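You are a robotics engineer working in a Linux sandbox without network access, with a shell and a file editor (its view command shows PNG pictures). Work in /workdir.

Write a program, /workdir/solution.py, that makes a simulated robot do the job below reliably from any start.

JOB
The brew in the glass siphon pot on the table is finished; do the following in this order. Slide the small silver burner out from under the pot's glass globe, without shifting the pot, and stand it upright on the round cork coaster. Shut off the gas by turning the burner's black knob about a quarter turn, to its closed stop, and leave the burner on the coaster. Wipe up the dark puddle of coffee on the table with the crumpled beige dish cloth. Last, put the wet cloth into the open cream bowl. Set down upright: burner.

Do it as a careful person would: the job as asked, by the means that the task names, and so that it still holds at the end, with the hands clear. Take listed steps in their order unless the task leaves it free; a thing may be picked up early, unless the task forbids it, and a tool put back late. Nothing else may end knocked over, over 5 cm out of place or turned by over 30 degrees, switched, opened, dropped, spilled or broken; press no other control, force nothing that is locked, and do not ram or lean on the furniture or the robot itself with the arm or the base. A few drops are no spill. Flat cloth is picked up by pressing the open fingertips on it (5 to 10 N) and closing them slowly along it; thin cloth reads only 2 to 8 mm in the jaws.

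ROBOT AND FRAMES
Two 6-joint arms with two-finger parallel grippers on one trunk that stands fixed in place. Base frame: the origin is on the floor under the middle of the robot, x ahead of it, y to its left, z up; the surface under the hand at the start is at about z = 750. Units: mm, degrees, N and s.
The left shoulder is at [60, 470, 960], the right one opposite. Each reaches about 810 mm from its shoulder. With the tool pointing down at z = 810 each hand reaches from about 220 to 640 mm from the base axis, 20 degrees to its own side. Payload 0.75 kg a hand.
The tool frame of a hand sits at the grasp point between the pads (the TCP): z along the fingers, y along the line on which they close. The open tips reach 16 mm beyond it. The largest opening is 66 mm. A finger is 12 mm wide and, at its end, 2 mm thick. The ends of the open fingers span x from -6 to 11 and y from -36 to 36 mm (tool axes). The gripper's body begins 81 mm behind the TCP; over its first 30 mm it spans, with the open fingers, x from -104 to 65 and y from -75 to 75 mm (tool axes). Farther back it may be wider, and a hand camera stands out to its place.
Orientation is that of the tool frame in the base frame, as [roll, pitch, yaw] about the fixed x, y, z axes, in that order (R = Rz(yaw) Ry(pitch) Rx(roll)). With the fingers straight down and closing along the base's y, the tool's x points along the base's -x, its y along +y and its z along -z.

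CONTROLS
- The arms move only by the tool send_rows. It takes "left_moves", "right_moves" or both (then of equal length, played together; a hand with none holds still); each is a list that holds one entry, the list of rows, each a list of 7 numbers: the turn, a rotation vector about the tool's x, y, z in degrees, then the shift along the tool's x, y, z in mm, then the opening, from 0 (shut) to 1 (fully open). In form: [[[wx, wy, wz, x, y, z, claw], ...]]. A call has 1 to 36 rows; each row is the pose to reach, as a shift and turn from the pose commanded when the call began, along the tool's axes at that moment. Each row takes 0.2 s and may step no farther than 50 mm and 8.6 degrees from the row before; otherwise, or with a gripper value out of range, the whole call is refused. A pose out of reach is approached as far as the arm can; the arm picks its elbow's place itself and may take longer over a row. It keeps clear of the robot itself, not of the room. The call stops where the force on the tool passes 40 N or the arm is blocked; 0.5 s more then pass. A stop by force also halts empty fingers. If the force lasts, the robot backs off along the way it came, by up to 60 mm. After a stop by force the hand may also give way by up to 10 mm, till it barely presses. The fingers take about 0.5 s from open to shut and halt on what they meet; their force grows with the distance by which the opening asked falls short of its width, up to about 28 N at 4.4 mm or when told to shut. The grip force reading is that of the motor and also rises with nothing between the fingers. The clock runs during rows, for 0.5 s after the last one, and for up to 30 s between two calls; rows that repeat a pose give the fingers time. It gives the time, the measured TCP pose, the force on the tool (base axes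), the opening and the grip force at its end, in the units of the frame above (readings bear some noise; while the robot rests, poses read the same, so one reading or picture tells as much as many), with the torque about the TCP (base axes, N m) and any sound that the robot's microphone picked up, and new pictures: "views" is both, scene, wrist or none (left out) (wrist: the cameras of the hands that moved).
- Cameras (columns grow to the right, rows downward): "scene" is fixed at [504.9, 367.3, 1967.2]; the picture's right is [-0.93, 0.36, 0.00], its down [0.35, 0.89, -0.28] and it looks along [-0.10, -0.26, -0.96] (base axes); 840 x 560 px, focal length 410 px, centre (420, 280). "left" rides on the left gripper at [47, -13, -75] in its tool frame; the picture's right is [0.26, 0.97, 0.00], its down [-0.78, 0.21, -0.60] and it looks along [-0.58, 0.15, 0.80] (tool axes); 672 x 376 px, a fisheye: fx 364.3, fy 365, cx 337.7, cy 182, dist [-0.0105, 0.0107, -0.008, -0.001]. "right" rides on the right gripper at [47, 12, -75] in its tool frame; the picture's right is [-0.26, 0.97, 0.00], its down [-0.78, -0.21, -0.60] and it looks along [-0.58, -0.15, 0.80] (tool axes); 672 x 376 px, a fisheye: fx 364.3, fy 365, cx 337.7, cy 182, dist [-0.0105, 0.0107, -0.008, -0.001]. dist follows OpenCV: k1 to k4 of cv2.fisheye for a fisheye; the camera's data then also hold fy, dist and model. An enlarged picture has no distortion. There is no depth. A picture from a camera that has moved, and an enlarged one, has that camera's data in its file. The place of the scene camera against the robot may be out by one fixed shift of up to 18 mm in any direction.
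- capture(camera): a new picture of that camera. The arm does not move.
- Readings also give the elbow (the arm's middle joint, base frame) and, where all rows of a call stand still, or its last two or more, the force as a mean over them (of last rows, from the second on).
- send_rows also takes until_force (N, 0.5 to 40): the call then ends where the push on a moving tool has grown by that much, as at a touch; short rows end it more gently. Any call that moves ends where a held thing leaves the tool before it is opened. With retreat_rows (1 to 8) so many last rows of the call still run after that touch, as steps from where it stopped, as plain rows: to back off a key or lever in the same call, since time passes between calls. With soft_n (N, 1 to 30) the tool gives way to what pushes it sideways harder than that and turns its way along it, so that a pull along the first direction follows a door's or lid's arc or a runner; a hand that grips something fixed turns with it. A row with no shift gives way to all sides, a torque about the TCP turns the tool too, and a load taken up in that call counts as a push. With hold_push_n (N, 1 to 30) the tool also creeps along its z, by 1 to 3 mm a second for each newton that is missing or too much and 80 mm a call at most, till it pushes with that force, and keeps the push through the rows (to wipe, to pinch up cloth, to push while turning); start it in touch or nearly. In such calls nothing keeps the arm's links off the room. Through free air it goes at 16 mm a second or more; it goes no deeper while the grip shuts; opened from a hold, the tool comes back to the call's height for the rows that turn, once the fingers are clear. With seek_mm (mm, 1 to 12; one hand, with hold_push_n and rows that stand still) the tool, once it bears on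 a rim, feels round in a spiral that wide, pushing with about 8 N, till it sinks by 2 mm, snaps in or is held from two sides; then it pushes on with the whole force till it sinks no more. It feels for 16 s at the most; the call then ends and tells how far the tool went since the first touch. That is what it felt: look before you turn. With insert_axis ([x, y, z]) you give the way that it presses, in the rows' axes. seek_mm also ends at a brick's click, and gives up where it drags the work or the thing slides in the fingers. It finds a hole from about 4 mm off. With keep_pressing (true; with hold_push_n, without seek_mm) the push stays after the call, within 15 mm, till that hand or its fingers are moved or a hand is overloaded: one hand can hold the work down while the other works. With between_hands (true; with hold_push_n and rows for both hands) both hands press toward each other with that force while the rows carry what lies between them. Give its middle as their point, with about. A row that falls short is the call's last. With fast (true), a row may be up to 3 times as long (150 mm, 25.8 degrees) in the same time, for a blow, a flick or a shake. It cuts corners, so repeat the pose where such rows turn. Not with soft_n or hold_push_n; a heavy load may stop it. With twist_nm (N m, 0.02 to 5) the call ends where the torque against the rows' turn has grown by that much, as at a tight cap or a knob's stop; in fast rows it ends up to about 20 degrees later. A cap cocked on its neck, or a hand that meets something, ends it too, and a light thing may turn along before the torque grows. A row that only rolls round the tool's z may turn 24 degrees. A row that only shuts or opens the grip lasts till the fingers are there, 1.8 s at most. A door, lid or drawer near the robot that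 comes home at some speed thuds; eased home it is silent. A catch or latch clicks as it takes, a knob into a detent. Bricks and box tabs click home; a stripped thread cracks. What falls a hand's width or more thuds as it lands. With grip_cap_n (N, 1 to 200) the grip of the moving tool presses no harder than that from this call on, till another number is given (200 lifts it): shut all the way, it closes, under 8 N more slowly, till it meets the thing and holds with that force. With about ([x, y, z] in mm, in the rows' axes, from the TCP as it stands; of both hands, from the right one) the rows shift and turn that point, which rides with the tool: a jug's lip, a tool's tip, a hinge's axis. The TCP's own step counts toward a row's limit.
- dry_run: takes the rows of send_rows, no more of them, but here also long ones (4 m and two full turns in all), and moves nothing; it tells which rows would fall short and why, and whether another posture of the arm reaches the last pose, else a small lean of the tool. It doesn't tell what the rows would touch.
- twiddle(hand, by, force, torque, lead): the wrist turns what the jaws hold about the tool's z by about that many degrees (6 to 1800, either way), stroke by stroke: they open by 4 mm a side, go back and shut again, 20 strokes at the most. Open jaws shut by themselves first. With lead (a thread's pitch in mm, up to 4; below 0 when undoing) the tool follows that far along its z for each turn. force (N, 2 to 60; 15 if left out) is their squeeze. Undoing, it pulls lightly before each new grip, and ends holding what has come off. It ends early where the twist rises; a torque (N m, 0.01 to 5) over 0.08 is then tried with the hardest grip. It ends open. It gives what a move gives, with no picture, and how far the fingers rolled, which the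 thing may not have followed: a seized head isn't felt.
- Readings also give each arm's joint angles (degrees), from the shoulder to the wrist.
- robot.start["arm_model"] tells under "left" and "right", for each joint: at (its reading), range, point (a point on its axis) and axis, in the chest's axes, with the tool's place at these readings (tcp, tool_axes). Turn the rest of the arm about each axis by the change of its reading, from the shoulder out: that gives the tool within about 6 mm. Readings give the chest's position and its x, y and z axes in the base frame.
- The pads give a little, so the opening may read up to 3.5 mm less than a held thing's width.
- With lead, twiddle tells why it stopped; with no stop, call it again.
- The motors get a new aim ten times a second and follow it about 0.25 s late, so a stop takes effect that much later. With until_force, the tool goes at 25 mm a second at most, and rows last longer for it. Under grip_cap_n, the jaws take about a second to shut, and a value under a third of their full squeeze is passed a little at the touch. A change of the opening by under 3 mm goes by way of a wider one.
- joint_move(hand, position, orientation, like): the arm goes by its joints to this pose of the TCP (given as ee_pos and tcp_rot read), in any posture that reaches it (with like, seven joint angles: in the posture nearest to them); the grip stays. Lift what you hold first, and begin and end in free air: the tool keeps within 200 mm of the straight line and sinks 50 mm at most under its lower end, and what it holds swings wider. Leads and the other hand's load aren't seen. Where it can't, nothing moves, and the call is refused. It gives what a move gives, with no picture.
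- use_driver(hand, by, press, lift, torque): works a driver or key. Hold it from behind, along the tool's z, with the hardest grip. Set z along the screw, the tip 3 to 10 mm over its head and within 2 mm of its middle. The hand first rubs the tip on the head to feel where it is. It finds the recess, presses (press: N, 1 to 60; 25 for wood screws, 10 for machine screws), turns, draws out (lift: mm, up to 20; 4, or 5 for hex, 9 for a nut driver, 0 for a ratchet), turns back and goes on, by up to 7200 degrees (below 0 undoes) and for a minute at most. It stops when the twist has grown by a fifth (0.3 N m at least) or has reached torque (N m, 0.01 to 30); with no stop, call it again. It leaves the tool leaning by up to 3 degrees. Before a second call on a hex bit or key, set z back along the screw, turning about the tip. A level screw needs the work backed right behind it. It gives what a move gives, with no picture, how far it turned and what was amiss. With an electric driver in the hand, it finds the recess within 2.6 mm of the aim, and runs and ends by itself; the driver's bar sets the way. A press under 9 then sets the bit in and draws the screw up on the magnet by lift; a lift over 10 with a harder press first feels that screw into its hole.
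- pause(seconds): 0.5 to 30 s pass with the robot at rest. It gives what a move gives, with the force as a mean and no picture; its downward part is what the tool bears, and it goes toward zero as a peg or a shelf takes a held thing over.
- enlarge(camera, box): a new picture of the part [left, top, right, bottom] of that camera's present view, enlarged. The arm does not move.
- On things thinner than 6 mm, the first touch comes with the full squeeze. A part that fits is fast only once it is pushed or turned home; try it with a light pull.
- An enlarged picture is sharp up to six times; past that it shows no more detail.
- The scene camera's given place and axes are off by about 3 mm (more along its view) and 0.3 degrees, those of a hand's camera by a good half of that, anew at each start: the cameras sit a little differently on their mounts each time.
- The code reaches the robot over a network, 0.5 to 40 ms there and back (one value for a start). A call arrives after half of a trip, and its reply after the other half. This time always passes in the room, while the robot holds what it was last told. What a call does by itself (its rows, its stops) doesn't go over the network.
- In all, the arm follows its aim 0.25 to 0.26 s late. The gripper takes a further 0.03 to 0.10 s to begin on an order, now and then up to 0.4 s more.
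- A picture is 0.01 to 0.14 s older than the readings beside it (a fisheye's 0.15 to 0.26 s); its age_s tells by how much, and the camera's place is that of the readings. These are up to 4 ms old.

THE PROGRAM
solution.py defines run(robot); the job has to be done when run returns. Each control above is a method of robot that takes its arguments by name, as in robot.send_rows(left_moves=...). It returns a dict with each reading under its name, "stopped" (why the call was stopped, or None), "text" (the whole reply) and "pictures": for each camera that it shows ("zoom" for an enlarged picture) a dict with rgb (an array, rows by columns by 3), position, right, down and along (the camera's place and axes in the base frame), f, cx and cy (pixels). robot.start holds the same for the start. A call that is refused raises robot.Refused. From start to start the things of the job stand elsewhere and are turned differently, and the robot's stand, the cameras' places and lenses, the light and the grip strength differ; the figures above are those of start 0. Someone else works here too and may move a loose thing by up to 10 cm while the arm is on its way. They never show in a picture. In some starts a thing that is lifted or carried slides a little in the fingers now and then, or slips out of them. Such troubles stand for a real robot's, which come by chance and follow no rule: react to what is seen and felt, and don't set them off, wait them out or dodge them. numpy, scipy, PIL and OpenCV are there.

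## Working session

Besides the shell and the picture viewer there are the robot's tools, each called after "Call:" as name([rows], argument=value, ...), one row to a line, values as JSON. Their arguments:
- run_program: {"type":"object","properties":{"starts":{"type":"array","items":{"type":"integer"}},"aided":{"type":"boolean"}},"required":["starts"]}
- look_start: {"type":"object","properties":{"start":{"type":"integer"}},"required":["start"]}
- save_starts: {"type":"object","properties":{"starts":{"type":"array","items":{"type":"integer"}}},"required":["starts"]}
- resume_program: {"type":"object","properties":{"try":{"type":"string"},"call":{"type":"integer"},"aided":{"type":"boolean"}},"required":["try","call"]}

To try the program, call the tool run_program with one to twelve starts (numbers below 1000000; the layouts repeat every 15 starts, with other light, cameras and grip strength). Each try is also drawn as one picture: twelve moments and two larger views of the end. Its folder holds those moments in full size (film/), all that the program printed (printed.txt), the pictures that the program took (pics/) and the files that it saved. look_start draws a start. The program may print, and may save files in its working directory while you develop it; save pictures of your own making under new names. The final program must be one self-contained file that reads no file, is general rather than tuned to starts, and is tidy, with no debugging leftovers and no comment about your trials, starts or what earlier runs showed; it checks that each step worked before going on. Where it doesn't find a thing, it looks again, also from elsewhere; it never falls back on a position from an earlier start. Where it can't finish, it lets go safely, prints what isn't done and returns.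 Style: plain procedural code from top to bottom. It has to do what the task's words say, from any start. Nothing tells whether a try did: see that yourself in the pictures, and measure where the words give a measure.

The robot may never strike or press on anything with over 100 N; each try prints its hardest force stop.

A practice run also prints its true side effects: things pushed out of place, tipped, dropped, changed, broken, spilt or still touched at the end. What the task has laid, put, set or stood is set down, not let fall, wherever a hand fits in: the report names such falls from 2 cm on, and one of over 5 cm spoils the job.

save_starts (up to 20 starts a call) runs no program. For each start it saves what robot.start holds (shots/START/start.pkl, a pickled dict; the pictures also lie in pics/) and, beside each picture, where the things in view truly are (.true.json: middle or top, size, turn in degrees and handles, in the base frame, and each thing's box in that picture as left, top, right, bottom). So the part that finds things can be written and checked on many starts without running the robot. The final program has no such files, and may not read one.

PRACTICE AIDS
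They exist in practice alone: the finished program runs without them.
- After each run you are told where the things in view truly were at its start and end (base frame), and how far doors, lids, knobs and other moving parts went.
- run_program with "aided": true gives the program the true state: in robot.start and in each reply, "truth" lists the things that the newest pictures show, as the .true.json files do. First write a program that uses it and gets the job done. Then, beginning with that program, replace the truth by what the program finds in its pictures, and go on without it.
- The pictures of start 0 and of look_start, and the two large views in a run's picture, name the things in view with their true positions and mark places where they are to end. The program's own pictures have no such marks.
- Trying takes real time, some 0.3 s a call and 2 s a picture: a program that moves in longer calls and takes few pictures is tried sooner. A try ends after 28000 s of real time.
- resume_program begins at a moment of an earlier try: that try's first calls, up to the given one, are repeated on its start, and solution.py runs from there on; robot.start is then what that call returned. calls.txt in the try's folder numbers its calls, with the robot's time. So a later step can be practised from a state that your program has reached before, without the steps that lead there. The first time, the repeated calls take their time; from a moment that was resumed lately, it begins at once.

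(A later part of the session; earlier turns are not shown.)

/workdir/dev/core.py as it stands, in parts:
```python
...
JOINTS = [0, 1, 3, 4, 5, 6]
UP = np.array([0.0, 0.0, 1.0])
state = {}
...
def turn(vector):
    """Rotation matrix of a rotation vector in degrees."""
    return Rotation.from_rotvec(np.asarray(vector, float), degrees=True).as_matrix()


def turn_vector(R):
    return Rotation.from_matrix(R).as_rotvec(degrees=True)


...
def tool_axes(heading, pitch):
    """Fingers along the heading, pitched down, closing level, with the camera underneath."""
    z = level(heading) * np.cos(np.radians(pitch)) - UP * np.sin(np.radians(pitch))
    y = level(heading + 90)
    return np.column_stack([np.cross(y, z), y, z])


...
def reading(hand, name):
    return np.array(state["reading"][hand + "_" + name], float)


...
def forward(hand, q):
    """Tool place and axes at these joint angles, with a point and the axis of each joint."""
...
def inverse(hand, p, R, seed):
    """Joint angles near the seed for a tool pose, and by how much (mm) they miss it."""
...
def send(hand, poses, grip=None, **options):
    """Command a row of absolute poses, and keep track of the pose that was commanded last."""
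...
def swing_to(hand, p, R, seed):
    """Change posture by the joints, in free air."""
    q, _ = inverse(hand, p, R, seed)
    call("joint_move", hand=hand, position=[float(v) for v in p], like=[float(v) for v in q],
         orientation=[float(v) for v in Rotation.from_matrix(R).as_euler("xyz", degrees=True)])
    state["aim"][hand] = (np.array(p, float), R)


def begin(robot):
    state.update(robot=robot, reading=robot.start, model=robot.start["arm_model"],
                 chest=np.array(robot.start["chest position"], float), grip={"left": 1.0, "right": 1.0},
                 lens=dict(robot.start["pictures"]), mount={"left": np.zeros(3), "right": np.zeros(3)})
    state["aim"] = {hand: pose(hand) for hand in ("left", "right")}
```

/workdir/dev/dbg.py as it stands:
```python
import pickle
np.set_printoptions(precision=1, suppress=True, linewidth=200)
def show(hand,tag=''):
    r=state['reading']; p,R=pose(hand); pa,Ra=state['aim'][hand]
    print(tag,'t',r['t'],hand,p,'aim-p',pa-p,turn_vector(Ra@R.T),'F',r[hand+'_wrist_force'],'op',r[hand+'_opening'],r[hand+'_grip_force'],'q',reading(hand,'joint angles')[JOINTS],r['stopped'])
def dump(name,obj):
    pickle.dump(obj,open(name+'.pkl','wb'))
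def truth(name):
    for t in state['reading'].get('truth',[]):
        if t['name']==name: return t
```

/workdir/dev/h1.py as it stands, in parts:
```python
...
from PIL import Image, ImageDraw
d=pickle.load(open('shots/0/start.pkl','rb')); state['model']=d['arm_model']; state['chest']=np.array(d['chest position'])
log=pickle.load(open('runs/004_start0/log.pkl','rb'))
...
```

View /workdir/pics/a.png

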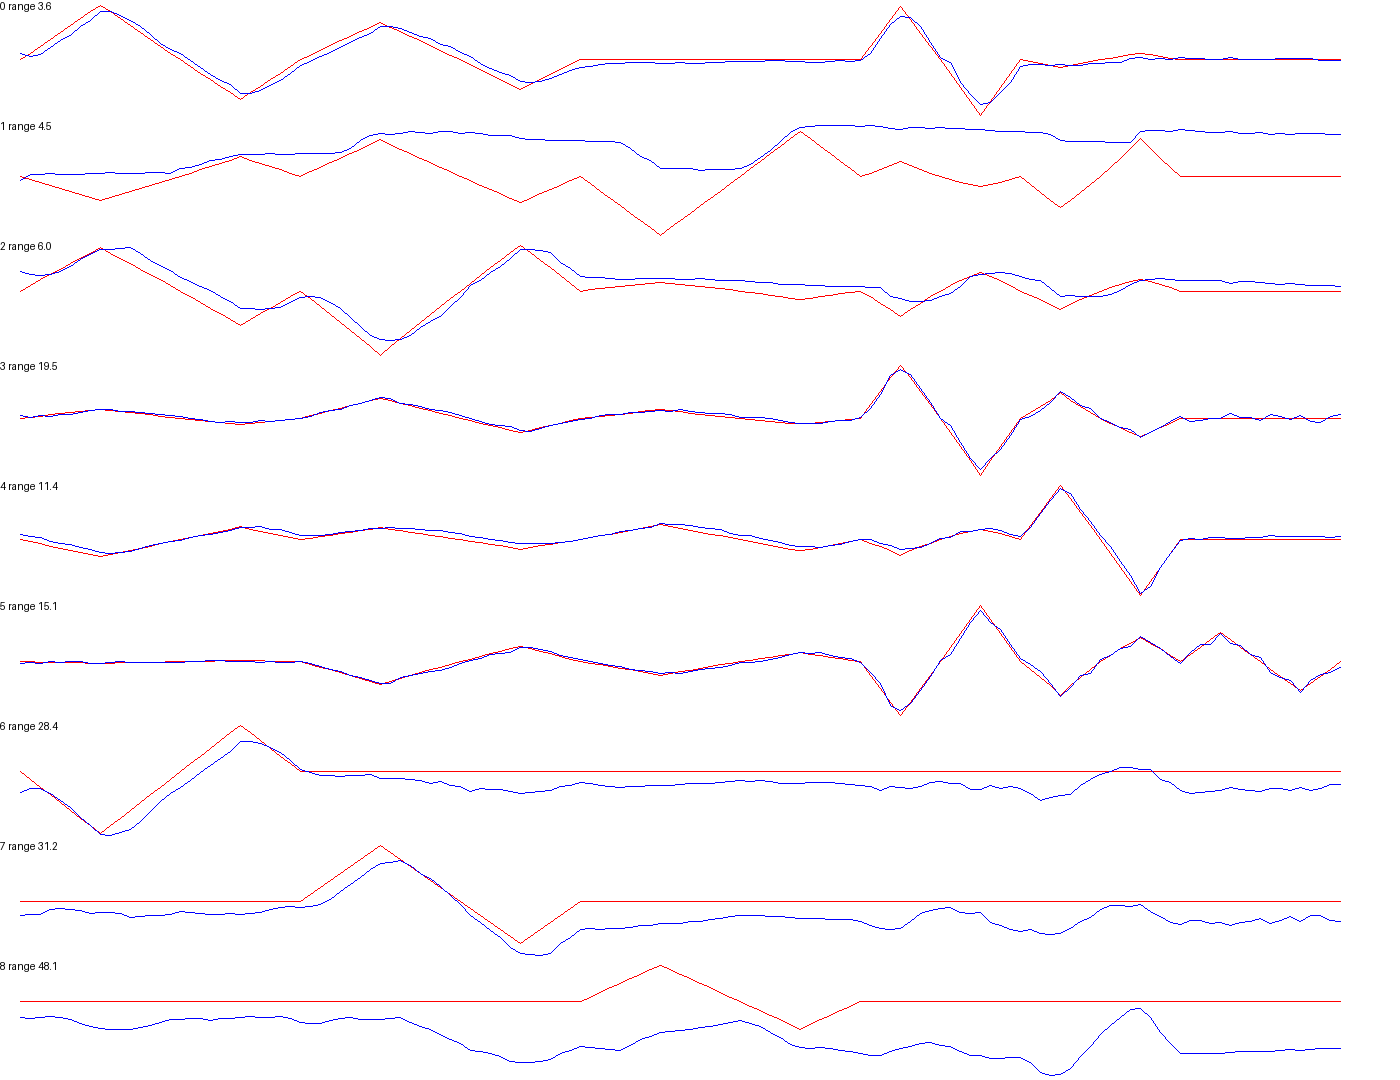

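```bash
cd /workdir; cat > dev/vis.py <<'E'
# ---------------------------------------------------------------- cameras

def camera_axes(picture):
    return Rotation.from_matrix(np.array([picture["right"], picture["down"], picture["along"]], float)).as_matrix()


def project(picture, points):
    d = (np.asarray(points, float) - picture["position"]) @ camera_axes(picture).T
    centre = np.array([picture["cx"], picture["cy"]])
    if picture.get("model") != "fisheye":
        return centre + picture["f"] * d[..., :2] / np.maximum(d[..., 2:], 1e-3)
    r = np.linalg.norm(d[..., :2], axis=-1, keepdims=True) + 1e-9
    angle = np.arctan2(r, d[..., 2:])
    bent = angle * (1 + sum(k * angle ** (2 * i + 2) for i, k in enumerate(picture["dist"])))
    return centre + d[..., :2] / r * bent * [picture["f"], picture["fy"]]


def softened(picture, sigma):
    """Colours with the exposure evened out and the shadows lifted, for finding edges."""
    rgb = picture["rgb"].astype(np.float32)
    rgb *= 160.0 / max(np.percentile(rgb.max(axis=2), 90), 20.0)
    return cv2.GaussianBlur(np.sqrt(rgb + 4), (0, 0), sigma)


def sample(image, uv):
    uv = np.asarray(uv, np.float32) - 0.5
    flat = uv.reshape(len(uv), -1, 2)
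    values = cv2.remap(image, flat[..., 0], flat[..., 1], cv2.INTER_LINEAR, borderMode=cv2.BORDER_REPLICATE)
    return values.reshape(uv.shape[:-1] + image.shape[2:])


def nearest_edges(image, uv, normals, reach):
    """The strongest edge along each normal, and its strength."""
    steps = np.arange(-reach - 1, reach + 1.1)
    values = sample(image, uv[:, None] + normals[:, None] * steps[:, None])
    slope, steps = np.linalg.norm(values[:, 2:] - values[:, :-2], axis=-1), steps[1:-1]
    best = np.argmax(np.sqrt(slope) * np.exp(-0.5 * (steps / reach) ** 2), axis=1).clip(1, len(steps) - 2)
    a, b, c = (slope[np.arange(len(best)), best + k] for k in (-1, 0, 1))
    offset = steps[best] + np.clip(0.5 * (a - c) / np.minimum(a - 2 * b + c, -1e-6), -1, 1)
    return uv + normals * offset[:, None], b


def in_view(picture, uv, margin=4):
    height, width = picture["rgb"].shape[:2]
    return (uv > margin).all(axis=-1) & (uv < [width - margin, height - margin]).all(axis=-1)


# ---------------------------------------------------------------- the burner and the pot in a hand's camera

# Round parts as (origin, axis, [(height, radius), ...]), from the middle of the burner's foot; the knob points along y.
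BURNER = {
    "ring": ((0, 0, 0), 2, [(2.0, 41.5), (5.5, 41.5)]),
    "body": ((0, 0, 0), 2, [(5.5, 40.2), (16, 39.4), (27, 36.3), (36.7, 31.5)]),
    "cap": ((0, 0, 0), 2, [(36.7, 31.5), (44, 27.6), (49.5, 22), (52.3, 17)]),
    "stem": ((0, 0, 0), 2, [(51, 5.2), (73, 5.2)]),
    "head": ((0, 0, 0), 2, [(72, 8), (74.7, 13), (78.3, 13), (80.7, 11.5)]),
    "knob": ((0, 0, 39), 1, [(30.6, 7.8), (41.5, 7.9), (43, 6.8)]),
    "igniter": ((0, -33.3, 0), 2, [(40.2, 5.9), (49, 5.9), (49.8, 5.2)]),
    "socket": ((0, -33.3, 0), 2, [(20, 7.5), (40.2, 7.5)]),
}
POT = {
    "globe": ((0, 0, 0), 2, [(137.6 + 47.7 * np.sin(a), 47.7 * np.cos(a)) for a in np.radians(np.linspace(-88, 20, 19))]),
    "handle": ((83, 0, 0), 2, [(30, 9.6), (51, 12.6), (85, 12.9), (120, 10.6), (140, 9.2)]),
}
# The heights of a part between which its outline is a real edge.
REAL_EDGE = {"ring": (0, 3), "body": (8, 34), "globe": (0, 150), "handle": (33, 137), "socket": (24, 39)}


def part_vertices(part):
    origin, axis, profile = part
    angles = np.arange(48) * np.pi / 24
    h, r = np.repeat(np.array(profile, float), 48, axis=0).T
    a, b = r * np.tile(np.cos(angles), len(profile)), r * np.tile(np.sin(angles), len(profile))
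    return np.column_stack([a, b, h] if axis == 2 else [a, h, b]) + origin


def within_part(part, points, margin):
    origin, axis, profile = part
    d = points - origin
    h = d[..., axis]
    radius = np.interp(h, *np.array(profile, float).T, left=-1, right=-1)
    return (radius > 0) & ((d ** 2).sum(axis=-1) - h ** 2 < (radius + margin) ** 2)


def outline(picture, bodies, spacing, hidden=None):
    """Points on the visible outlines of bodies [(parts, place, axes), ...]: in their body, its index, normals, part."""
    found = []
    for index, (parts, p, R) in enumerate(bodies):
        for name, part in parts.items():
            vertices = part_vertices(part)
            uv = project(picture, vertices @ R.T + p)
            hull = ConvexHull(uv).vertices
            hull = np.r_[hull, hull[0]]
            run = np.r_[0, np.cumsum(np.linalg.norm(np.diff(uv[hull], axis=0), axis=1))]
            marks = np.arange(0, min(run[-1], 4000), spacing)
            i = np.searchsorted(run, marks, "right") - 1
            share = ((marks - run[i]) / (run[i + 1] - run[i]))[:, None]
            points = vertices[hull[i]] * (1 - share) + vertices[hull[i + 1]] * share
            along = uv[hull[i + 1]] - uv[hull[i]]
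            normals = along[:, ::-1] * [1, -1] / np.linalg.norm(along, axis=1)[:, None]
            world = points @ R.T + p
            sight = picture["position"] - world
            sight /= np.linalg.norm(sight, axis=1)[:, None]
            rays = world[:, None] + sight[:, None] * np.r_[0:10:1.0, 10:130:3.0][:, None]
            low, high = REAL_EDGE.get(name, (-1e3, 1e3))
            keep = in_view(picture, project(picture, world)) & (points[:, 2] > low) & (points[:, 2] < high)
            for other_parts, other_p, other_R in bodies:
                for other, shape in other_parts.items():
                    if other != name:
                        margin = -0.4 if (name, other) == ("cap", "body") else 0.3
                        keep &= ~within_part(shape, (rays - other_p) @ other_R, margin).any(axis=1)
            if hidden is not None:
                keep &= sample(hidden, project(picture, world)[:, None])[:, 0] == 0
            found += [(x, index, n, name) for x, n in zip(points[keep], normals[keep])]
    if len(found) < 30:
        return None
    return [np.array(column) for column in zip(*found)]


def placed(bodies, points, index):
    return np.einsum("nij,nj->ni", np.array([b[2] for b in bodies])[index], points) + np.array([b[1] for b in bodies])[index]


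def nudged(bodies, x):
    """All bodies turned by x[:3] and shifted by x[3:6]; the pot also slides and turns on the table by x[6:9]."""
    pivot, Q = bodies[0][1] + bodies[0][2] @ [0, 0, 55], turn(x[:3])
    result = []
    for k, (parts, p, R) in enumerate(bodies):
        if k and len(x) > 6:
            p, R = p + R @ [x[6], x[7], 0], R @ turn([0, 0, x[8]])
        result.append((parts, pivot + Q @ (p - pivot) + x[3:6], Q @ R))
    return result


def rough_match(picture, bodies, reach, hidden=None, yaws=(0,)):
    """Try shifts of up to reach mm and small turns; the best few placings of the outline on the picture's edges."""
    pivot = bodies[0][1] + bodies[0][2] @ [0, 0, 55]
    sight = pivot - picture["position"]
    distance = np.linalg.norm(sight)
    sight /= distance
    axes = camera_axes(picture)
    scale = picture["f"] / (distance * (sight @ axes[2]))
    image = softened(picture, max(1.5, 0.6 * scale))
    gx, gy = (cv2.Sobel(image, -1, *order) * max(1.5, 0.6 * scale) / 8 for order in ((1, 0), (0, 1)))
    directions = np.arange(12) * np.pi / 12
    strength = np.array([np.maximum(np.linalg.norm(gx * np.cos(a) + gy * np.sin(a), axis=2)
                                    - np.linalg.norm(gy * np.cos(a) - gx * np.sin(a), axis=2), 0) for a in directions])
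    strength = np.sqrt(np.minimum(strength, 0.6))
    if hidden is not None:
        strength[:, hidden > 0] = strength.mean()
    strength = np.pad(strength, ((0, 0), (1, 1), (1, 1)), constant_values=strength.mean())
    grid = np.arange(-reach, reach + 0.1, 0.9) * scale
    shifts = np.stack(np.meshgrid(grid, grid), axis=-1).reshape(-1, 2)
    results = []
    for yaw in yaws:
        turned = nudged(bodies, np.r_[bodies[0][2][:, 2] * yaw, 0, 0, 0])
        edge = outline(picture, turned, 3.0 * scale)
        if edge is None:
            continue
        points, index, normals, _ = edge
        which = np.round(np.arctan2(normals[:, 1], normals[:, 0]) / np.pi * 12).astype(int) % 12
        for roll in np.arange(-6, 6.1, 2):
            for depth in np.arange(-int(reach / 6), int(reach / 6) + 1) * 6.0:
                trial = nudged(turned, np.r_[sight * roll, sight * depth])
                at = (project(picture, placed(trial, points, index)) + shifts[:, None] + 1).astype(int)
                score = strength[which, at[..., 1].clip(0, strength.shape[1] - 1),
                                 at[..., 0].clip(0, strength.shape[2] - 1)].mean(axis=1)
                best = score.argmax()
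                results.append((score[best], nudged(trial, np.r_[0, 0, 0, shifts[best] @ axes[:2] / scale])))
    results.sort(key=lambda r: -r[0])
    return [r[1] for r in results[:3]]


def fine_match(picture, bodies, hidden=None, reaches=(2.5, 2.0, 1.5, 1.0, 0.8, 0.6), upright=None):
    """Pull the outline onto the edges. Gives the bodies and the share of the burner's outline that lies on an edge."""
    image = softened(picture, 1.0)
    scale = picture["f"] / np.linalg.norm(bodies[0][1] + 55 * UP - picture["position"])
    upright = bodies[0][2][:, 2] if upright is None else upright
    start = bodies
    quality = 0.0
    for step, reach in enumerate(reaches):
        edge = outline(picture, bodies, 1.2 * scale, hidden)
        if edge is None:
            return bodies, 0.0
        points, index, normals, names = edge
        seen, strength = nearest_edges(image, project(picture, placed(bodies, points, index)), normals,
                                       max(2, round(reach * scale)))
        weight = np.minimum(strength / 0.8, 1) * np.where(index == 0, 1.0, 0.6)

        def misses(x, current=bodies, soft=reach / 4):
            moved = nudged(current, x)
            off = ((project(picture, placed(moved, points, index)) - seen) * normals).sum(axis=1) / scale
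            off = np.sign(off) * soft * np.sqrt(np.log1p((off / soft) ** 2))
            return np.r_[off * weight, 0.1 * np.degrees(moved[0][2][:, 2] - upright), 0.02 * (moved[0][1] - start[0][1]),
                         0.02 * x[:3], 0.3 * x[6:]]

        size = 9 if len(bodies) > 1 and step >= 2 else 6
        bodies = nudged(bodies, least_squares(misses, np.zeros(size), diff_step=None, max_nfev=12, x_scale=1.0).x)
        off = np.abs(((project(picture, placed(bodies, points, index)) - seen) * normals).sum(axis=1)) / scale
        telling = np.isin(names, ["cap", "knob", "head", "igniter"])
        quality = float(np.mean(((off < 0.35) & (strength > 0.4))[telling])) if telling.sum() > 20 else 0.0
    return bodies, quality


def match(picture, bodies, reach, hidden=None, yaws=(0,)):
    upright = bodies[0][2][:, 2]
    fits = [fine_match(picture, start, hidden, upright=upright) for start in rough_match(picture, bodies, reach, hidden, yaws)]
    return max(fits, key=lambda fit: fit[1], default=(bodies, 0.0))

E
cat >> dev/dbg.py <<'E'
def overlay(z,bodies,hidden=None,gain=None):
    im=z['rgb'].astype(np.float32); im=np.clip(im*200/np.percentile(im.max(2),90),0,255).astype(np.uint8)
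    e=outline(z,bodies,6,hidden)
    if e is not None:
        for u in project(z,placed(bodies,e[0],e[1])): cv2.circle(im,(int(u[0]),int(u[1])),1,(0,255,0),-1)
    return np.ascontiguousarray(im[::-1,::-1])
def sheet(ims,cols,size,name='pics/a.png'):
    ims=[cv2.resize(i,size,interpolation=cv2.INTER_AREA) for i in ims]
    while len(ims)%cols: ims.append(ims[0]*0)
    cv2.imwrite(name,np.vstack([np.hstack(ims[i:i+cols]) for i in range(0,len(ims),cols)])[:,:,::-1])
E
cat > dev/h2.py <<'E'
for f in ('core','vis','dbg'): exec(open(f'dev/{f}.py').read())
import time
log=pickle.load(open('runs/004_start0/log.pkl','rb'))
B=np.array([530,30,750.]); ims=[]
for k,l in enumerate(log):
    if l['z'] is None: continue
    t=time.time(); state['reading']=l['r']
    b,q=match(l['z'],[(BURNER,B,np.eye(3)),(POT,B,np.eye(3))],15)
    print(k,'q %.2f'%q,b[0][1]+b[0][2]@[0,0,65]-B-[0,0,65],turn_vector(b[0][2]),'pot',b[1][1]-b[0][1],turn_vector(b[1][2]@b[0][2].T)[2].round(1),reading('right','joint angles')[JOINTS],'%.1fs'%(time.time()-t))
    ims.append(overlay(l['z'],b))
sheet([ims[0],ims[12]],2,(672,672))
E
python3 dev/h2.py
```

```text
0 q 0.67 [ -4.5  18.2 -11. ] [ 0.5 -0.5  4.2] pot [-0.8 -0.4 -0. ] -2.5 [ 54.6  41.4 103.4  32.9 -34.4 -20.2] 1.6s
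8 q 0.56 [-1.1 18.5 -2.2] [-0.8  0.  -3.2] pot [-1.1 -0.4  0. ] 4.5 [ 56.   41.6 104.6  33.9 -36.4 -20.2] 1.4s
12 q 0.50 [ 1.7 19.3 -0.8] [-0.6 -0.2 -1.1] pot [ 0.5  0.7 -0. ] 2.2 [ 55.6  41.7 104.3  33.6 -35.9 -20.2] 1.5s
16 q 0.51 [-4.7 14.8 -1.2] [-0.2 -1.   0.8] pot [-2.  0. -0.] 1.7 [ 54.6  41.9 103.   32.8 -35.  -20.1] 1.3s
22 q 0.56 [-4.3 13.1 -1.6] [-1.6  0.5  1.5] pot [ 1.   1.2 -0. ] 0.3 [ 53.3  42.4 101.4  31.6 -33.7 -20. ] 1.4s
28 q 0.48 [-3.  16.3 -2.1] [-1.1  0.2  0.9] pot [-0.8 -0.2  0. ] 0.6 [ 54.2  42.4 102.   32.5 -34.5 -20. ] 1.3s
36 q 0.52 [-1.3 14.5 -2. ] [-1.8  0.2  0. ] pot [-2.2  1.  -0. ] 1.4 [ 55.5  43.3  99.6  36.1 -33.8 -23. ] 1.4s
40 q 0.61 [ 0.3 17.6 -2.8] [-0.5 -0.   0.1] pot [ 2.1  1.5 -0. ] 0.3 [ 55.2  43.3 100.3  34.4 -33.9 -21.7] 1.4s
44 q 0.50 [-3.7 12.8 -1.7] [-0.1 -1.1  3.2] pot [-3.5  1.1 -0.1] -0.8 [ 54.7  43.3 101.9  33.  -34.4 -20.3] 1.5s
50 q 0.60 [-6.6 16.2 -1.3] [-0.3  0.1  2.5] pot [-2.8 -2.   0. ] -2.3 [ 53.7  43.1 104.5  30.5 -35.4 -18.3] 1.4s
56 q 0.55 [ 5.2 23.3 -0.5] [ 0.9 -1.9  5.8] pot [-1.7 -1.8 -0.1] -4.6 [ 54.2  43.  103.1  32.4 -35.1 -19.9] 1.4s
64 q 0.48 [-3.7 15.2 -0.8] [-0.8 -0.3  2.9] pot [ 1.5  1.6 -0. ] -1.3 [ 54.3  41.9 103.   33.9 -33.4 -21.7] 1.4s
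68 q 0.50 [-0.4 17.1 -1.6] [-0.9 -0.   4. ] pot [-0.9  0.2 -0. ] -2.8 [ 54.4  41.8 102.9  33.6 -33.7 -21.2] 1.3s
72 q 0.48 [-4.3 15.4 -0.7] [-0.8 -1.1  1. ] pot [-3.  -0.9 -0. ] 0.3 [ 54.4  41.8 102.8  32.8 -34.5 -20.2] 1.4s
78 q 0.59 [ 5.4 22.3 -2. ] [ 1.1 -1.6  4.8] pot [-3.1 -1.8 -0.1] -3.4 [ 54.4  43.6 102.6  31.7 -35.8 -18.9] 1.3s
84 q 0.60 [ 5.3 22.2 -1.5] [ 1.  -1.8  5.6] pot [-2.8 -2.  -0.1] -4.2 [ 54.4  43.6 102.5  32.6 -35.  -20.1] 1.5s
88 q 0.47 [ 5.  23.   0.5] [ 0.3 -2.2  4.4] pot [-0.8 -1.9 -0. ] -3.3 [ 55.9  43.5 101.8  41.3 -36.  -26.8] 1.5s
96 q 0.65 [ 4.9 22.8 -0.5] [ 1.  -1.9  7.3] pot [-2.1 -2.  -0.1] -5.8 [ 52.9  43.4 103.3  23.3 -34.  -13. ] 1.7s
104 q 0.59 [-5.5 16.3 -0.6] [ 0.1 -0.1  4.6] pot [-2.5 -1.6 -0. ] -2.8 [ 54.3  43.  102.   37.2 -29.8 -24.8] 1.6s
112 q 0.56 [-1.  16.2 -2.6] [-1.   0.3 -0.7] pot [-0.1  1.2 -0. ] 1.6 [ 54.5  43.4 102.9  29.  -40.7 -16.5] 1.6s
120 q 0.56 [-4.4 14.6 -0.1] [ 0.5 -1.3  0.4] pot [-1.5  0.8 -0. ] 1.7 [ 54.5  43.4 102.8  32.6 -34.8 -16.2] 1.6s
128 q 0.58 [ 5.6 22.6 -0.9] [ 1.  -1.9  5.9] pot [-1.1 -1.1 -0.1] -4.9 [ 54.5  43.3 102.6  33.  -34.7 -24.3] 1.8s
```

View /workdir/pics/a.png

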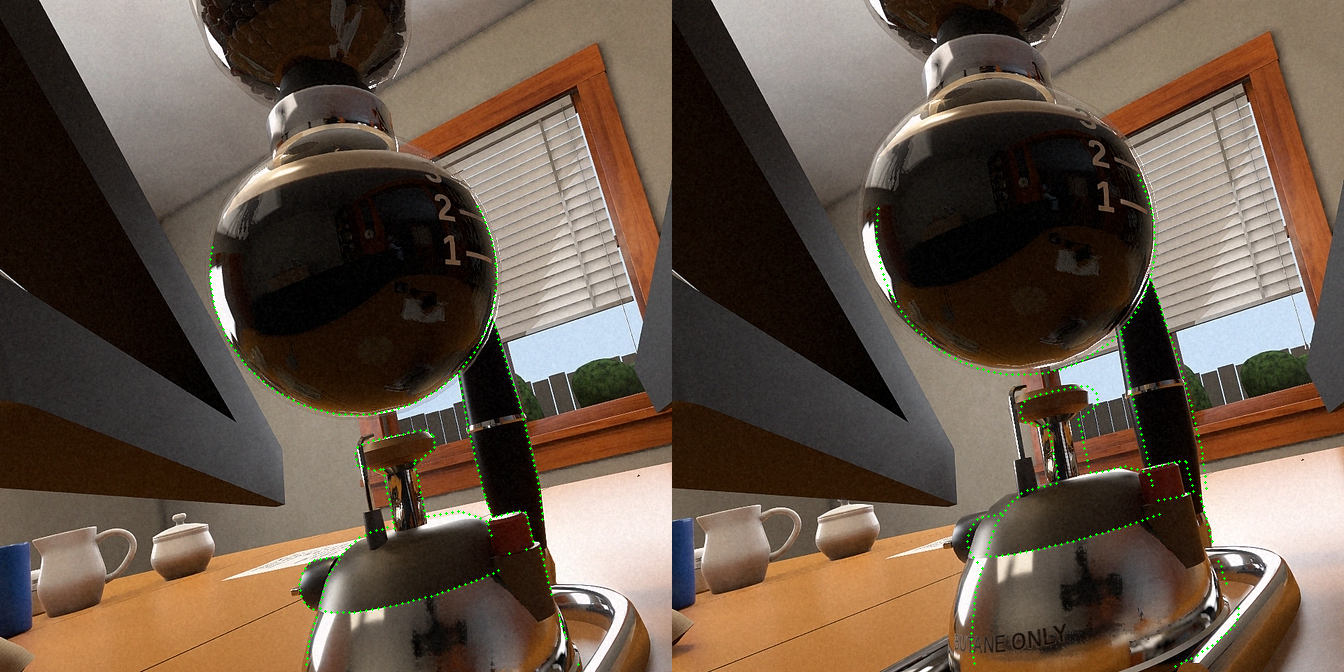

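```bash
cd /workdir; sed -i 's/np.eye(3))\],15)/np.eye(3))],30)/' dev/h2.py; python3 dev/h2.py
```

```text
0 q 0.67 [ -4.2  18.4 -11. ] [ 0.5 -0.6  4.4] pot [-1.  -0.5 -0. ] -2.7 [ 54.6  41.4 103.4  32.9 -34.4 -20.2] 3.1s
8 q 0.58 [-8.8 16.9 -1.1] [ 0.5 -0.   3.8] pot [-0.6 -0.3 -0. ] -2.2 [ 56.   41.6 104.6  33.9 -36.4 -20.2] 3.0s
12 q 0.51 [ 7.8 23.5 -0.4] [ 1.  -1.9  2.8] pot [-1.1  0.  -0. ] -2.1 [ 55.6  41.7 104.3  33.6 -35.9 -20.2] 3.1s
16 q 0.63 [-6.8 16.  -1.3] [0.6 0.  3.9] pot [-1.2 -0.3 -0. ] -2.5 [ 54.6  41.9 103.   32.8 -35.  -20.1] 3.1s
22 q 0.57 [-4.6 12.9 -1.5] [-1.6  0.5  1.1] pot [ 1.3  1.4 -0.1] 0.7 [ 53.3  42.4 101.4  31.6 -33.7 -20. ] 3.0s
28 q 0.69 [-8.4 16.1 -1.2] [0.5 0.5 4.2] pot [-2.1 -0.5  0. ] -2.7 [ 54.2  42.4 102.   32.5 -34.5 -20. ] 2.9s
36 q 0.65 [-5.9 17.4 -0.9] [ 0.2 -0.8  5.1] pot [-1.8 -1.5 -0. ] -3.1 [ 55.5  43.3  99.6  36.1 -33.8 -23. ] 2.8s
40 q 0.61 [-6.1 15.9 -1.6] [ 0.2 -0.6  5.2] pot [-1.4 -1.2 -0. ] -3.4 [ 55.2  43.3 100.3  34.4 -33.9 -21.7] 2.9s
44 q 0.66 [-6.2 15.3 -1.8] [ 0.4 -0.3  5.2] pot [-2.2 -0.9 -0. ] -3.6 [ 54.7  43.3 101.9  33.  -34.4 -20.3] 3.2s
50 q 0.42 [ 8.3 19.9  0.3] [ 0.8 -3.6  2.6] pot [-2.7  0.8 -0.2] -0.7 [ 53.7  43.1 104.5  30.5 -35.4 -18.3] 3.6s
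56 q 0.58 [ 1.1 20.3 -1.2] [-0.1 -0.1  1.7] pot [-0.5 -0.6 -0. ] -0.8 [ 54.2  43.  103.1  32.4 -35.1 -19.9] 3.4s
64 q 0.53 [-3.7 15.  -0. ] [ 0.  -1.7  2.1] pot [-2.7  0.7 -0.1] 0.4 [ 54.3  41.9 103.   33.9 -33.4 -21.7] 3.3s
68 q 0.52 [-3.  15.  -0.2] [ 0.2 -1.9  1.3] pot [-3.   0.5 -0.1] 1.1 [ 54.4  41.8 102.9  33.6 -33.7 -21.2] 3.2s
72 q 0.51 [-3.8 15.5 -0.8] [-0.7 -1.   1.1] pot [-3.6 -0.9 -0.1] 0.0 [ 54.4  41.8 102.8  32.8 -34.5 -20.2] 3.1s
78 q 0.52 [ 6.  22.1 -2. ] [ 1.3 -1.6  3. ] pot [-3.5 -1.  -0.1] -1.8 [ 54.4  43.6 102.6  31.7 -35.8 -18.9] 3.6s
84 q 0.64 [ 3.3 20.4 -2.1] [ 0.5 -0.4  2.5] pot [-2.6 -0.9 -0. ] -1.3 [ 54.4  43.6 102.5  32.6 -35.  -20.1] 3.2s
88 q 0.46 [-4.8 15.7  0.5] [ 0.1 -1.5  1.4] pot [-1.9  0.3 -0. ] 0.3 [ 55.9  43.5 101.8  41.3 -36.  -26.8] 3.3s
96 q 0.68 [ 5.  22.9 -0.5] [ 1.  -1.9  7.4] pot [-0.4 -0.6 -0. ] -6.4 [ 52.9  43.4 103.3  23.3 -34.  -13. ] 3.2s
104 q 0.40 [ 8.4 20.6  0.2] [-0.5 -2.7  6.7] pot [-2.2 -1.1 -0.1] -4.8 [ 54.3  43.  102.   37.2 -29.8 -24.8] 3.2s
112 q 0.58 [-5.5 12.6 -2.2] [-1.6  1.   3.6] pot [ 0.2  1.6 -0. ] -2.0 [ 54.5  43.4 102.9  29.  -40.7 -16.5] 2.9s
120 q 0.53 [-4.5 14.3 -0.1] [ 0.4 -1.1  0.1] pot [-1.7  1.  -0. ] 1.9 [ 54.5  43.4 102.8  32.6 -34.8 -16.2] 3.1s
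128 q 0.48 [ 5.8 22.6 -0.9] [ 1.  -2.2  4.9] pot [-0.  -0.1 -0. ] -4.1 [ 54.5  43.3 102.6  33.  -34.7 -24.3] 3.5s
```

View /workdir/pics/a.png

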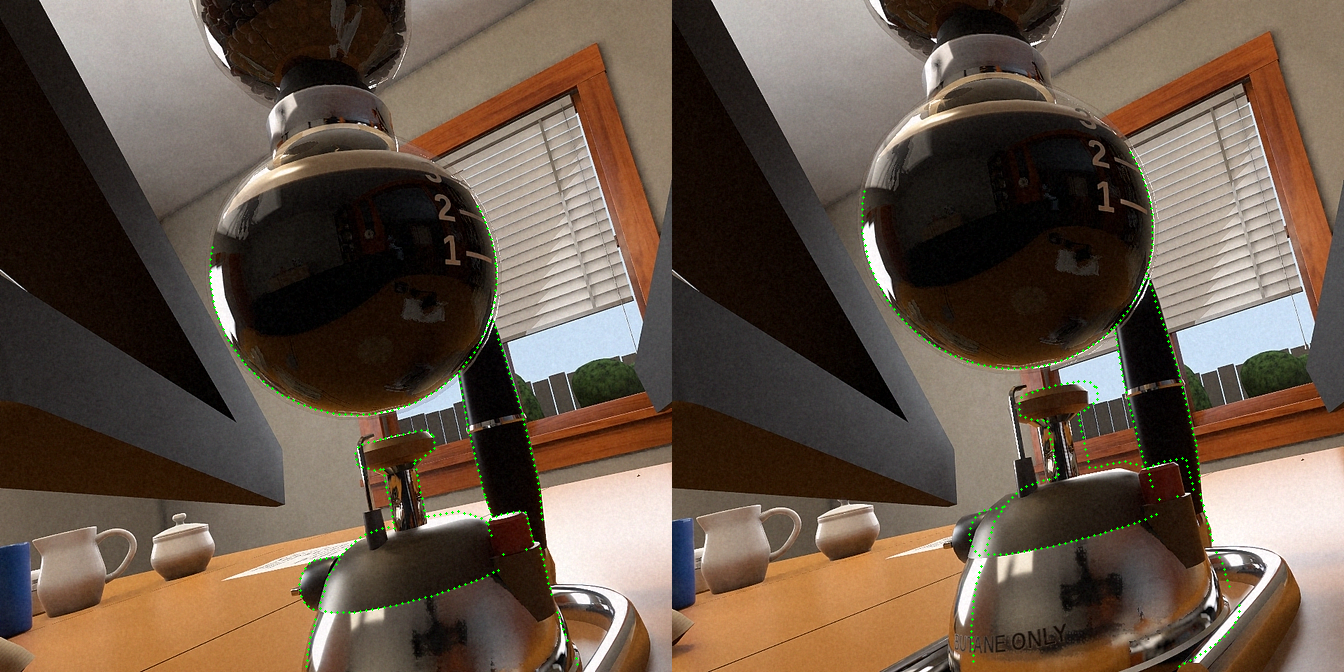

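```bash
cd /workdir; python3 - <<'E'
t=open('dev/vis.py').read()
a=t.index('def nearest_edges'); b=t.index('def in_view')
t=t[:a]+'''def nearest_edges(image, uv, normals, reach):
    """The strongest edge along each normal, and its strength."""
    steps = np.arange(-reach - 1, reach + 1.1)
    across = uv[:, None] + normals[:, None] * steps[:, None]
    sideways = normals[:, None, ::-1] * [1, -1]
    values = np.mean([sample(image, across + k * sideways) for k in (-4, -2, 0, 2, 4)], axis=0)
    slope, steps = np.linalg.norm(values[:, 2:] - values[:, :-2], axis=-1), steps[1:-1]
    best = np.argmax(np.sqrt(slope) * np.exp(-0.5 * (steps / reach) ** 2), axis=1).clip(1, len(steps) - 2)
    a, b, c = (slope[np.arange(len(best)), best + k] for k in (-1, 0, 1))
    offset = steps[best] + np.clip(0.5 * (a - c) / np.minimum(a - 2 * b + c, -1e-6), -1, 1)
    return uv + normals * offset[:, None], b


def edge_maps(picture, sigma, hidden=None):
    """For twelve directions, how clearly each pixel lies on an edge with that normal; one pixel of border."""
    image = softened(picture, sigma)
    gx, gy = (cv2.Sobel(image, -1, *order) * sigma / 8 for order in ((1, 0), (0, 1)))
    xx, xy, yy = (gx * gx).sum(axis=2), (gx * gy).sum(axis=2), (gy * gy).sum(axis=2)
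    maps = []
    for a in np.arange(12) * np.pi / 12:
        across = np.maximum(xx * np.cos(a) ** 2 + xy * np.sin(2 * a) + yy * np.sin(a) ** 2, 0)
        clear = np.sqrt(across) - 2 * np.sqrt(np.maximum(xx + yy - across, 0))
        maps.append(np.sqrt(np.clip(clear - 0.03, 0, 0.6)))
    maps = np.array(maps, np.float32)
    if hidden is not None:
        maps[:, hidden > 0] = maps.mean()
    return np.pad(maps, ((0, 0), (1, 1), (1, 1)), constant_values=maps.mean())


def edge_score(maps, uv, normals):
    """Mean edge evidence at outline points uv[..., n, 2]."""
    which = np.round(np.arctan2(normals[..., 1], normals[..., 0]) / np.pi * 12).astype(int) % 12
    at = (uv + 1).astype(int)
    return maps[which, at[..., 1].clip(0, maps.shape[1] - 1), at[..., 0].clip(0, maps.shape[2] - 1)].mean(axis=-1)


'''+t[b:]
t=t.replace("np.sqrt(rgb + 4)","np.sqrt(rgb + 10)")
t=t.replace('''    "handle": ((83, 0, 0), 2, [(30, 9.6), (51, 12.6), (85, 12.9), (120, 10.6), (140, 9.2)]),\n''','').replace(' "handle": (33, 137),','')
a=t.index('def nudged')
t=t[:a]+'''def nudged(bodies, x):
    """All bodies turned by x[:3] and shifted by x[3:6]; the pot also slides on the table by x[6:8]."""
    pivot, Q = bodies[0][1] + bodies[0][2] @ [0, 0, 55], turn(x[:3])
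    result = []
    for k, (parts, p, R) in enumerate(bodies):
        if k and len(x) > 6:
            p = p + R @ [x[6], x[7], 0]
        result.append((parts, pivot + Q @ (p - pivot) + x[3:6], Q @ R))
    return result


def line_of_sight(picture, bodies):
    """Direction from the camera to the burner, and pixels per mm there."""
    sight = bodies[0][1] + bodies[0][2] @ [0, 0, 55] - picture["position"]
    return sight / np.linalg.norm(sight), picture["f"] / (sight @ camera_axes(picture)[2])


def rough_match(picture, maps, bodies, reach, step, rolls, depths, yaws):
    """Try shifts of up to reach mm with each roll, depth and yaw: [(score, bodies), ...], the best first."""
    sight, scale = line_of_sight(picture, bodies)
    grid = np.arange(-reach, reach + 0.01, step)
    shifts = np.stack(np.meshgrid(grid, grid), axis=-1).reshape(-1, 2)
    axes = camera_axes(picture)[:2]
    results = []
    for yaw in yaws:
        turned = nudged(bodies, np.r_[bodies[0][2][:, 2] * yaw, 0, 0, 0])
        edge = outline(picture, turned, 3.0 * scale)
        if edge is None:
            continue
        points, index, normals, _ = edge
        for roll in rolls:
            for depth in depths:
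                trial = nudged(turned, np.r_[sight * roll, sight * depth])
                pixels = line_of_sight(picture, trial)[1]
                score = edge_score(maps, project(picture, placed(trial, points, index)) + shifts[:, None] * pixels, normals)
                results.append((score.max(), nudged(trial, np.r_[0, 0, 0, shifts[score.argmax()] @ axes])))
    return sorted(results, key=lambda r: -r[0])


def fine_match(picture, image, bodies, upright, hidden, reaches=(2.0, 1.5, 1.2, 1.0, 0.8)):
    """Pull the outline onto the edges. Gives the bodies and the share of the burner's outline that lies on an edge."""
    scale = line_of_sight(picture, bodies)[1]
    for step, reach in enumerate(reaches):
        edge = outline(picture, bodies, 1.2 * scale, hidden)
        if edge is None:
            return bodies, 0.0
        points, index, normals, names = edge
        seen, strength = nearest_edges(image, project(picture, placed(bodies, points, index)), normals,
                                       max(2, round(reach * scale)))
        weight = np.minimum(strength / 0.8, 1) * np.where(index == 0, 1.0, 0.6)

        def misses(x):
            moved = nudged(bodies, x)
            off = ((project(picture, placed(moved, points, index)) - seen) * normals).sum(axis=1) / scale
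            off = np.sign(off) * reach / 4 * np.sqrt(np.log1p((off * 4 / reach) ** 2))
            return np.r_[off * weight, 0.1 * np.degrees(moved[0][2][:, 2] - upright), 0.02 * x[:6], 0.3 * x[6:]]

        size = 8 if len(bodies) > 1 and step >= 2 else 6
        bodies = nudged(bodies, least_squares(misses, np.zeros(size), max_nfev=12).x)
    telling = np.isin(names, ["cap", "knob", "head", "stem", "igniter"])
    uv = project(picture, placed(bodies, points, index))
    seen, strength = nearest_edges(image, uv, normals, max(4, round(2.5 * scale)))
    on_edge = (np.linalg.norm(seen - uv, axis=1) < max(1.0, 0.45 * scale)) & (strength > 0.25)
    return bodies, float(on_edge[telling].mean()) if telling.sum() > 20 else 0.0


def match(picture, bodies, reach, hidden=None, yaws=(0,)):
    """Find the bodies within about reach mm of where they are expected."""
    upright, scale = bodies[0][2][:, 2], line_of_sight(picture, bodies)[1]
    maps = edge_maps(picture, max(1.5, 0.7 * scale), hidden)
    depths = np.arange(-(reach // 10), reach // 10 + 1) * 9.0
    first = rough_match(picture, maps, bodies, reach, 1.5, (-6, -3, 0, 3, 6), depths, yaws)[:6]
    second = [rough_match(picture, maps, b, 2.1, 0.7, (-1.5, 0, 1.5), (-4, 0, 4), (-4, 0, 4))[:1] for _, b in first]
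    image = softened(picture, 1.0)
    fits = [fine_match(picture, image, b, upright, hidden) for _, b in sorted(sum(second, []), key=lambda r: -r[0])[:3]]
    return max(fits, key=lambda fit: fit[1], default=(bodies, 0.0))

'''
open('dev/vis.py','w').write(t)
E
sed -i 's/,turn_vector(b\[1\]\[2\]@b\[0\]\[2\].T)\[2\].round(1)//; s/np.eye(3))\],30)/np.eye(3))],36)/' dev/h2.py; python3 dev/h2.py
```

```text
0 q 0.66 [ -3.4  18.9 -11.1] [ 0.6 -0.7  5. ] pot [-1.5 -0.8 -0. ] [ 54.6  41.4 103.4  32.9 -34.4 -20.2] 1.4s
8 q 0.66 [-7.3 17.6 -1.2] [ 0.3 -0.4  5.3] pot [-1.7 -1.1 -0. ] [ 56.   41.6 104.6  33.9 -36.4 -20.2] 1.4s
12 q 0.62 [-5.5 18.   0.2] [ 0.5 -0.3  4.6] pot [-1.8 -1.1 -0. ] [ 55.6  41.7 104.3  33.6 -35.9 -20.2] 1.4s
16 q 0.57 [-4.6 17.5 -1.2] [ 0.5 -1.1  6. ] pot [-2.  -1.7 -0.1] [ 54.6  41.9 103.   32.8 -35.  -20.1] 1.4s
22 q 0.59 [-4.9 16.8 -0.8] [ 0.5 -0.9  5.5] pot [ 0.2 -0.6 -0. ] [ 53.3  42.4 101.4  31.6 -33.7 -20. ] 1.3s
28 q 0.60 [-6.4 17.5 -0.9] [ 0.5 -1.   5.8] pot [-2.1 -1.6 -0.1] [ 54.2  42.4 102.   32.5 -34.5 -20. ] 1.4s
36 q 0.59 [-7.6 16.4 -0.8] [ 0.3 -0.3  3.8] pot [-0.6 -0.4 -0. ] [ 55.5  43.3  99.6  36.1 -33.8 -23. ] 1.3s
40 q 0.59 [-5.9 16.  -1.6] [ 0.1 -0.7  5.2] pot [-1.4 -1.4 -0. ] [ 55.2  43.3 100.3  34.4 -33.9 -21.7] 1.3s
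44 q 0.61 [-6.1 15.3 -1.9] [ 0.3 -0.2  5.2] pot [-2.1 -0.9 -0. ] [ 54.7  43.3 101.9  33.  -34.4 -20.3] 1.3s
50 q 0.58 [-6.7 16.5 -1.3] [-0.1  0.1  4.3] pot [-2.9 -2.1  0. ] [ 53.7  43.1 104.5  30.5 -35.4 -18.3] 1.3s
56 q 0.62 [-6.  17.1 -0.6] [ 0.4 -0.3  3.1] pot [-2.5 -1.1 -0. ] [ 54.2  43.  103.1  32.4 -35.1 -19.9] 1.4s
64 q 0.64 [-4.8 18.3 -0.3] [ 0.5 -0.9  6.4] pot [3.2 0.3 0.1] [ 54.3  41.9 103.   33.9 -33.4 -21.7] 1.4s
68 q 0.61 [-5.4 17.6 -0.5] [ 0.6 -0.8  5.5] pot [-2.2 -1.7 -0. ] [ 54.4  41.8 102.9  33.6 -33.7 -21.2] 1.3s
72 q 0.62 [-7.6 16.3 -0.6] [0.6 0.2 3.8] pot [-1.4 -0.1  0. ] [ 54.4  41.8 102.8  32.8 -34.5 -20.2] 1.3s
78 q 0.61 [-6.3 17.  -2. ] [ 0.4 -0.3  5. ] pot [-2.2 -1.2 -0. ] [ 54.4  43.6 102.6  31.7 -35.8 -18.9] 1.4s
84 q 0.58 [-6.5 16.5 -1.9] [ 0.1 -0.1  4.8] pot [-2.3 -1.5 -0. ] [ 54.4  43.6 102.5  32.6 -35.  -20.1] 1.3s
88 q 0.53 [-6.2 17.7  0.2] [ 0.3 -0.4  4.9] pot [-2.1 -1.5 -0. ] [ 55.9  43.5 101.8  41.3 -36.  -26.8] 1.3s
96 q 0.59 [-6.7 16.5 -1. ] [ 0.2 -0.1  4.9] pot [-2.5 -1.6 -0. ] [ 52.9  43.4 103.3  23.3 -34.  -13. ] 1.3s
104 q 0.55 [-5.4 16.5 -0.7] [ 0.  -0.   5.1] pot [-2.5 -1.8 -0. ] [ 54.3  43.  102.   37.2 -29.8 -24.8] 1.3s
112 q 0.65 [-7.7 15.6 -1.5] [0.5 0.4 3.8] pot [-1.4 -0.3  0. ] [ 54.5  43.4 102.9  29.  -40.7 -16.5] 1.3s
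120 q 0.58 [-5.8 16.6 -0.4] [ 0.5 -0.3  5. ] pot [-1.8 -1.4 -0. ] [ 54.5  43.4 102.8  32.6 -34.8 -16.2] 1.3s
128 q 0.60 [-6.2 16.6 -1.3] [ 0.2 -0.2  4.8] pot [-2.3 -1.5 -0. ] [ 54.5  43.3 102.6  33.  -34.7 -24.3] 1.3s
```

View /workdir/pics/a.png

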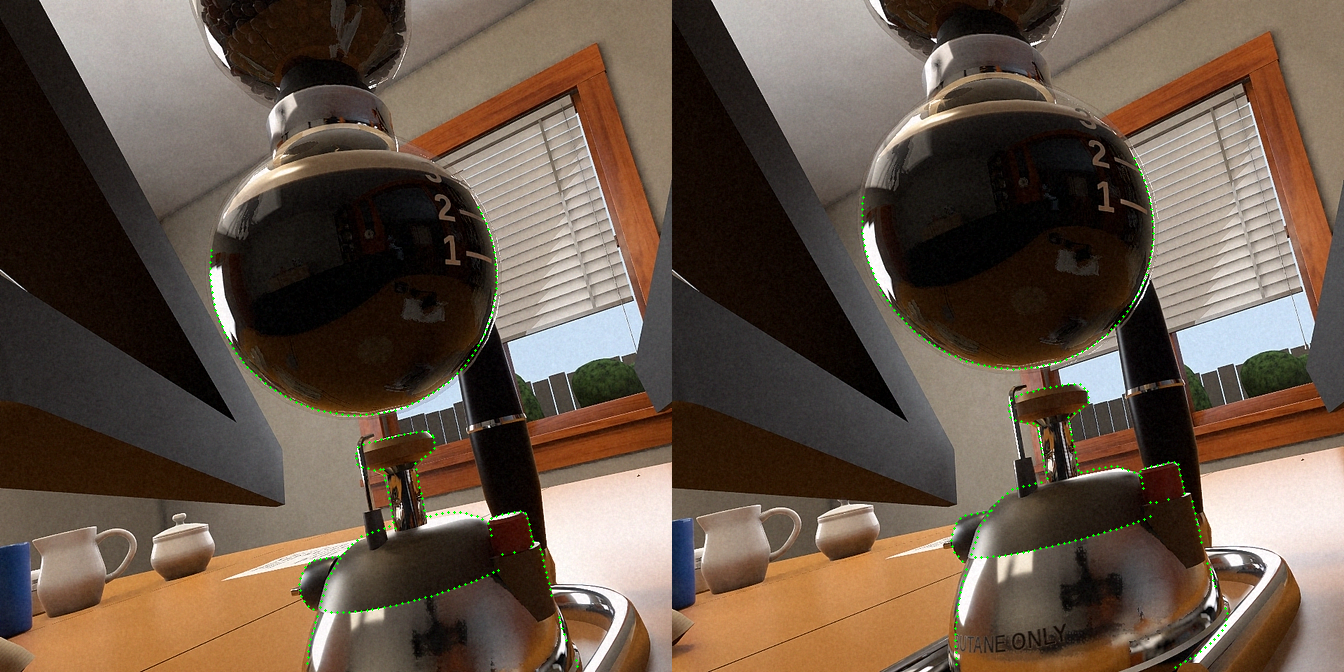

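```bash
cd /workdir; cat > dev/e4.py <<'E'
def run(robot):
    begin(robot)
    log=[]
    for hand,sg in (('left',1),('right',-1)):
        other='right' if hand=='left' else 'left'
        swing_to(other,np.array([250,-sg*450,1100.]),tool_axes(0,90),[0,0,0,90,0,90,0])
        poses=[([300,300,900],-30,90,90),([450,400,900],0,90,90),([560,420,900],0,90,90),([350,560,1000],20,80,90),([300,50,900],-60,90,90),([300,-50,900],-60,60,30),
               ([300,200,950],-45,15,-50),([280,-60,900],-60,15,-40),([330,20,870],-35,15,-40),([680,300,900],-15,15,-40)]
        for p,hd,pt,j6 in poses:
            p=np.array(p,float)*[1,sg,1]; R=tool_axes(hd*sg,pt)
            if hand=='right' and p[1]<-150: p[2]+=60
            try: swing_to(hand,p,R,[30,20,0,90,0,j6,0])
            except robot.Refused as e: print(e); continue
            q0,_=inverse(hand,p,R,reading(hand,'joint angles')); q=q0
            for sgn,n in (([1,1,1,1,1,1],2),([-1,-1,-1,-1,-1,-1],8),([1,-1,1,-1,1,-1],8),([-1,1,-1,1,-1,1],3)):
                q1=q0.copy(); q1[JOINTS]+=np.array(sgn)*[1.5,2.5,2,2,2,2]
                path=[forward(hand,q+(q1-q)*i/(n*2))[:2] for i in range(1,2*n+1)]; q=q1
                send(hand,path); a=reading(hand,'joint angles'); r0=state['reading']
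                send(hand,path[-1:]*2)
                log.append(dict(hand=hand,sgn=sgn,n=n,qa=q1,q0=a,r={k:v for k,v in state['reading'].items() if k!='pictures'}))
    dump('log',dict(log=log,model=state['model'],chest=state['chest']))
E
cat dev/core.py dev/dbg.py dev/e4.py > solution.py
```

```text
(no output)
```

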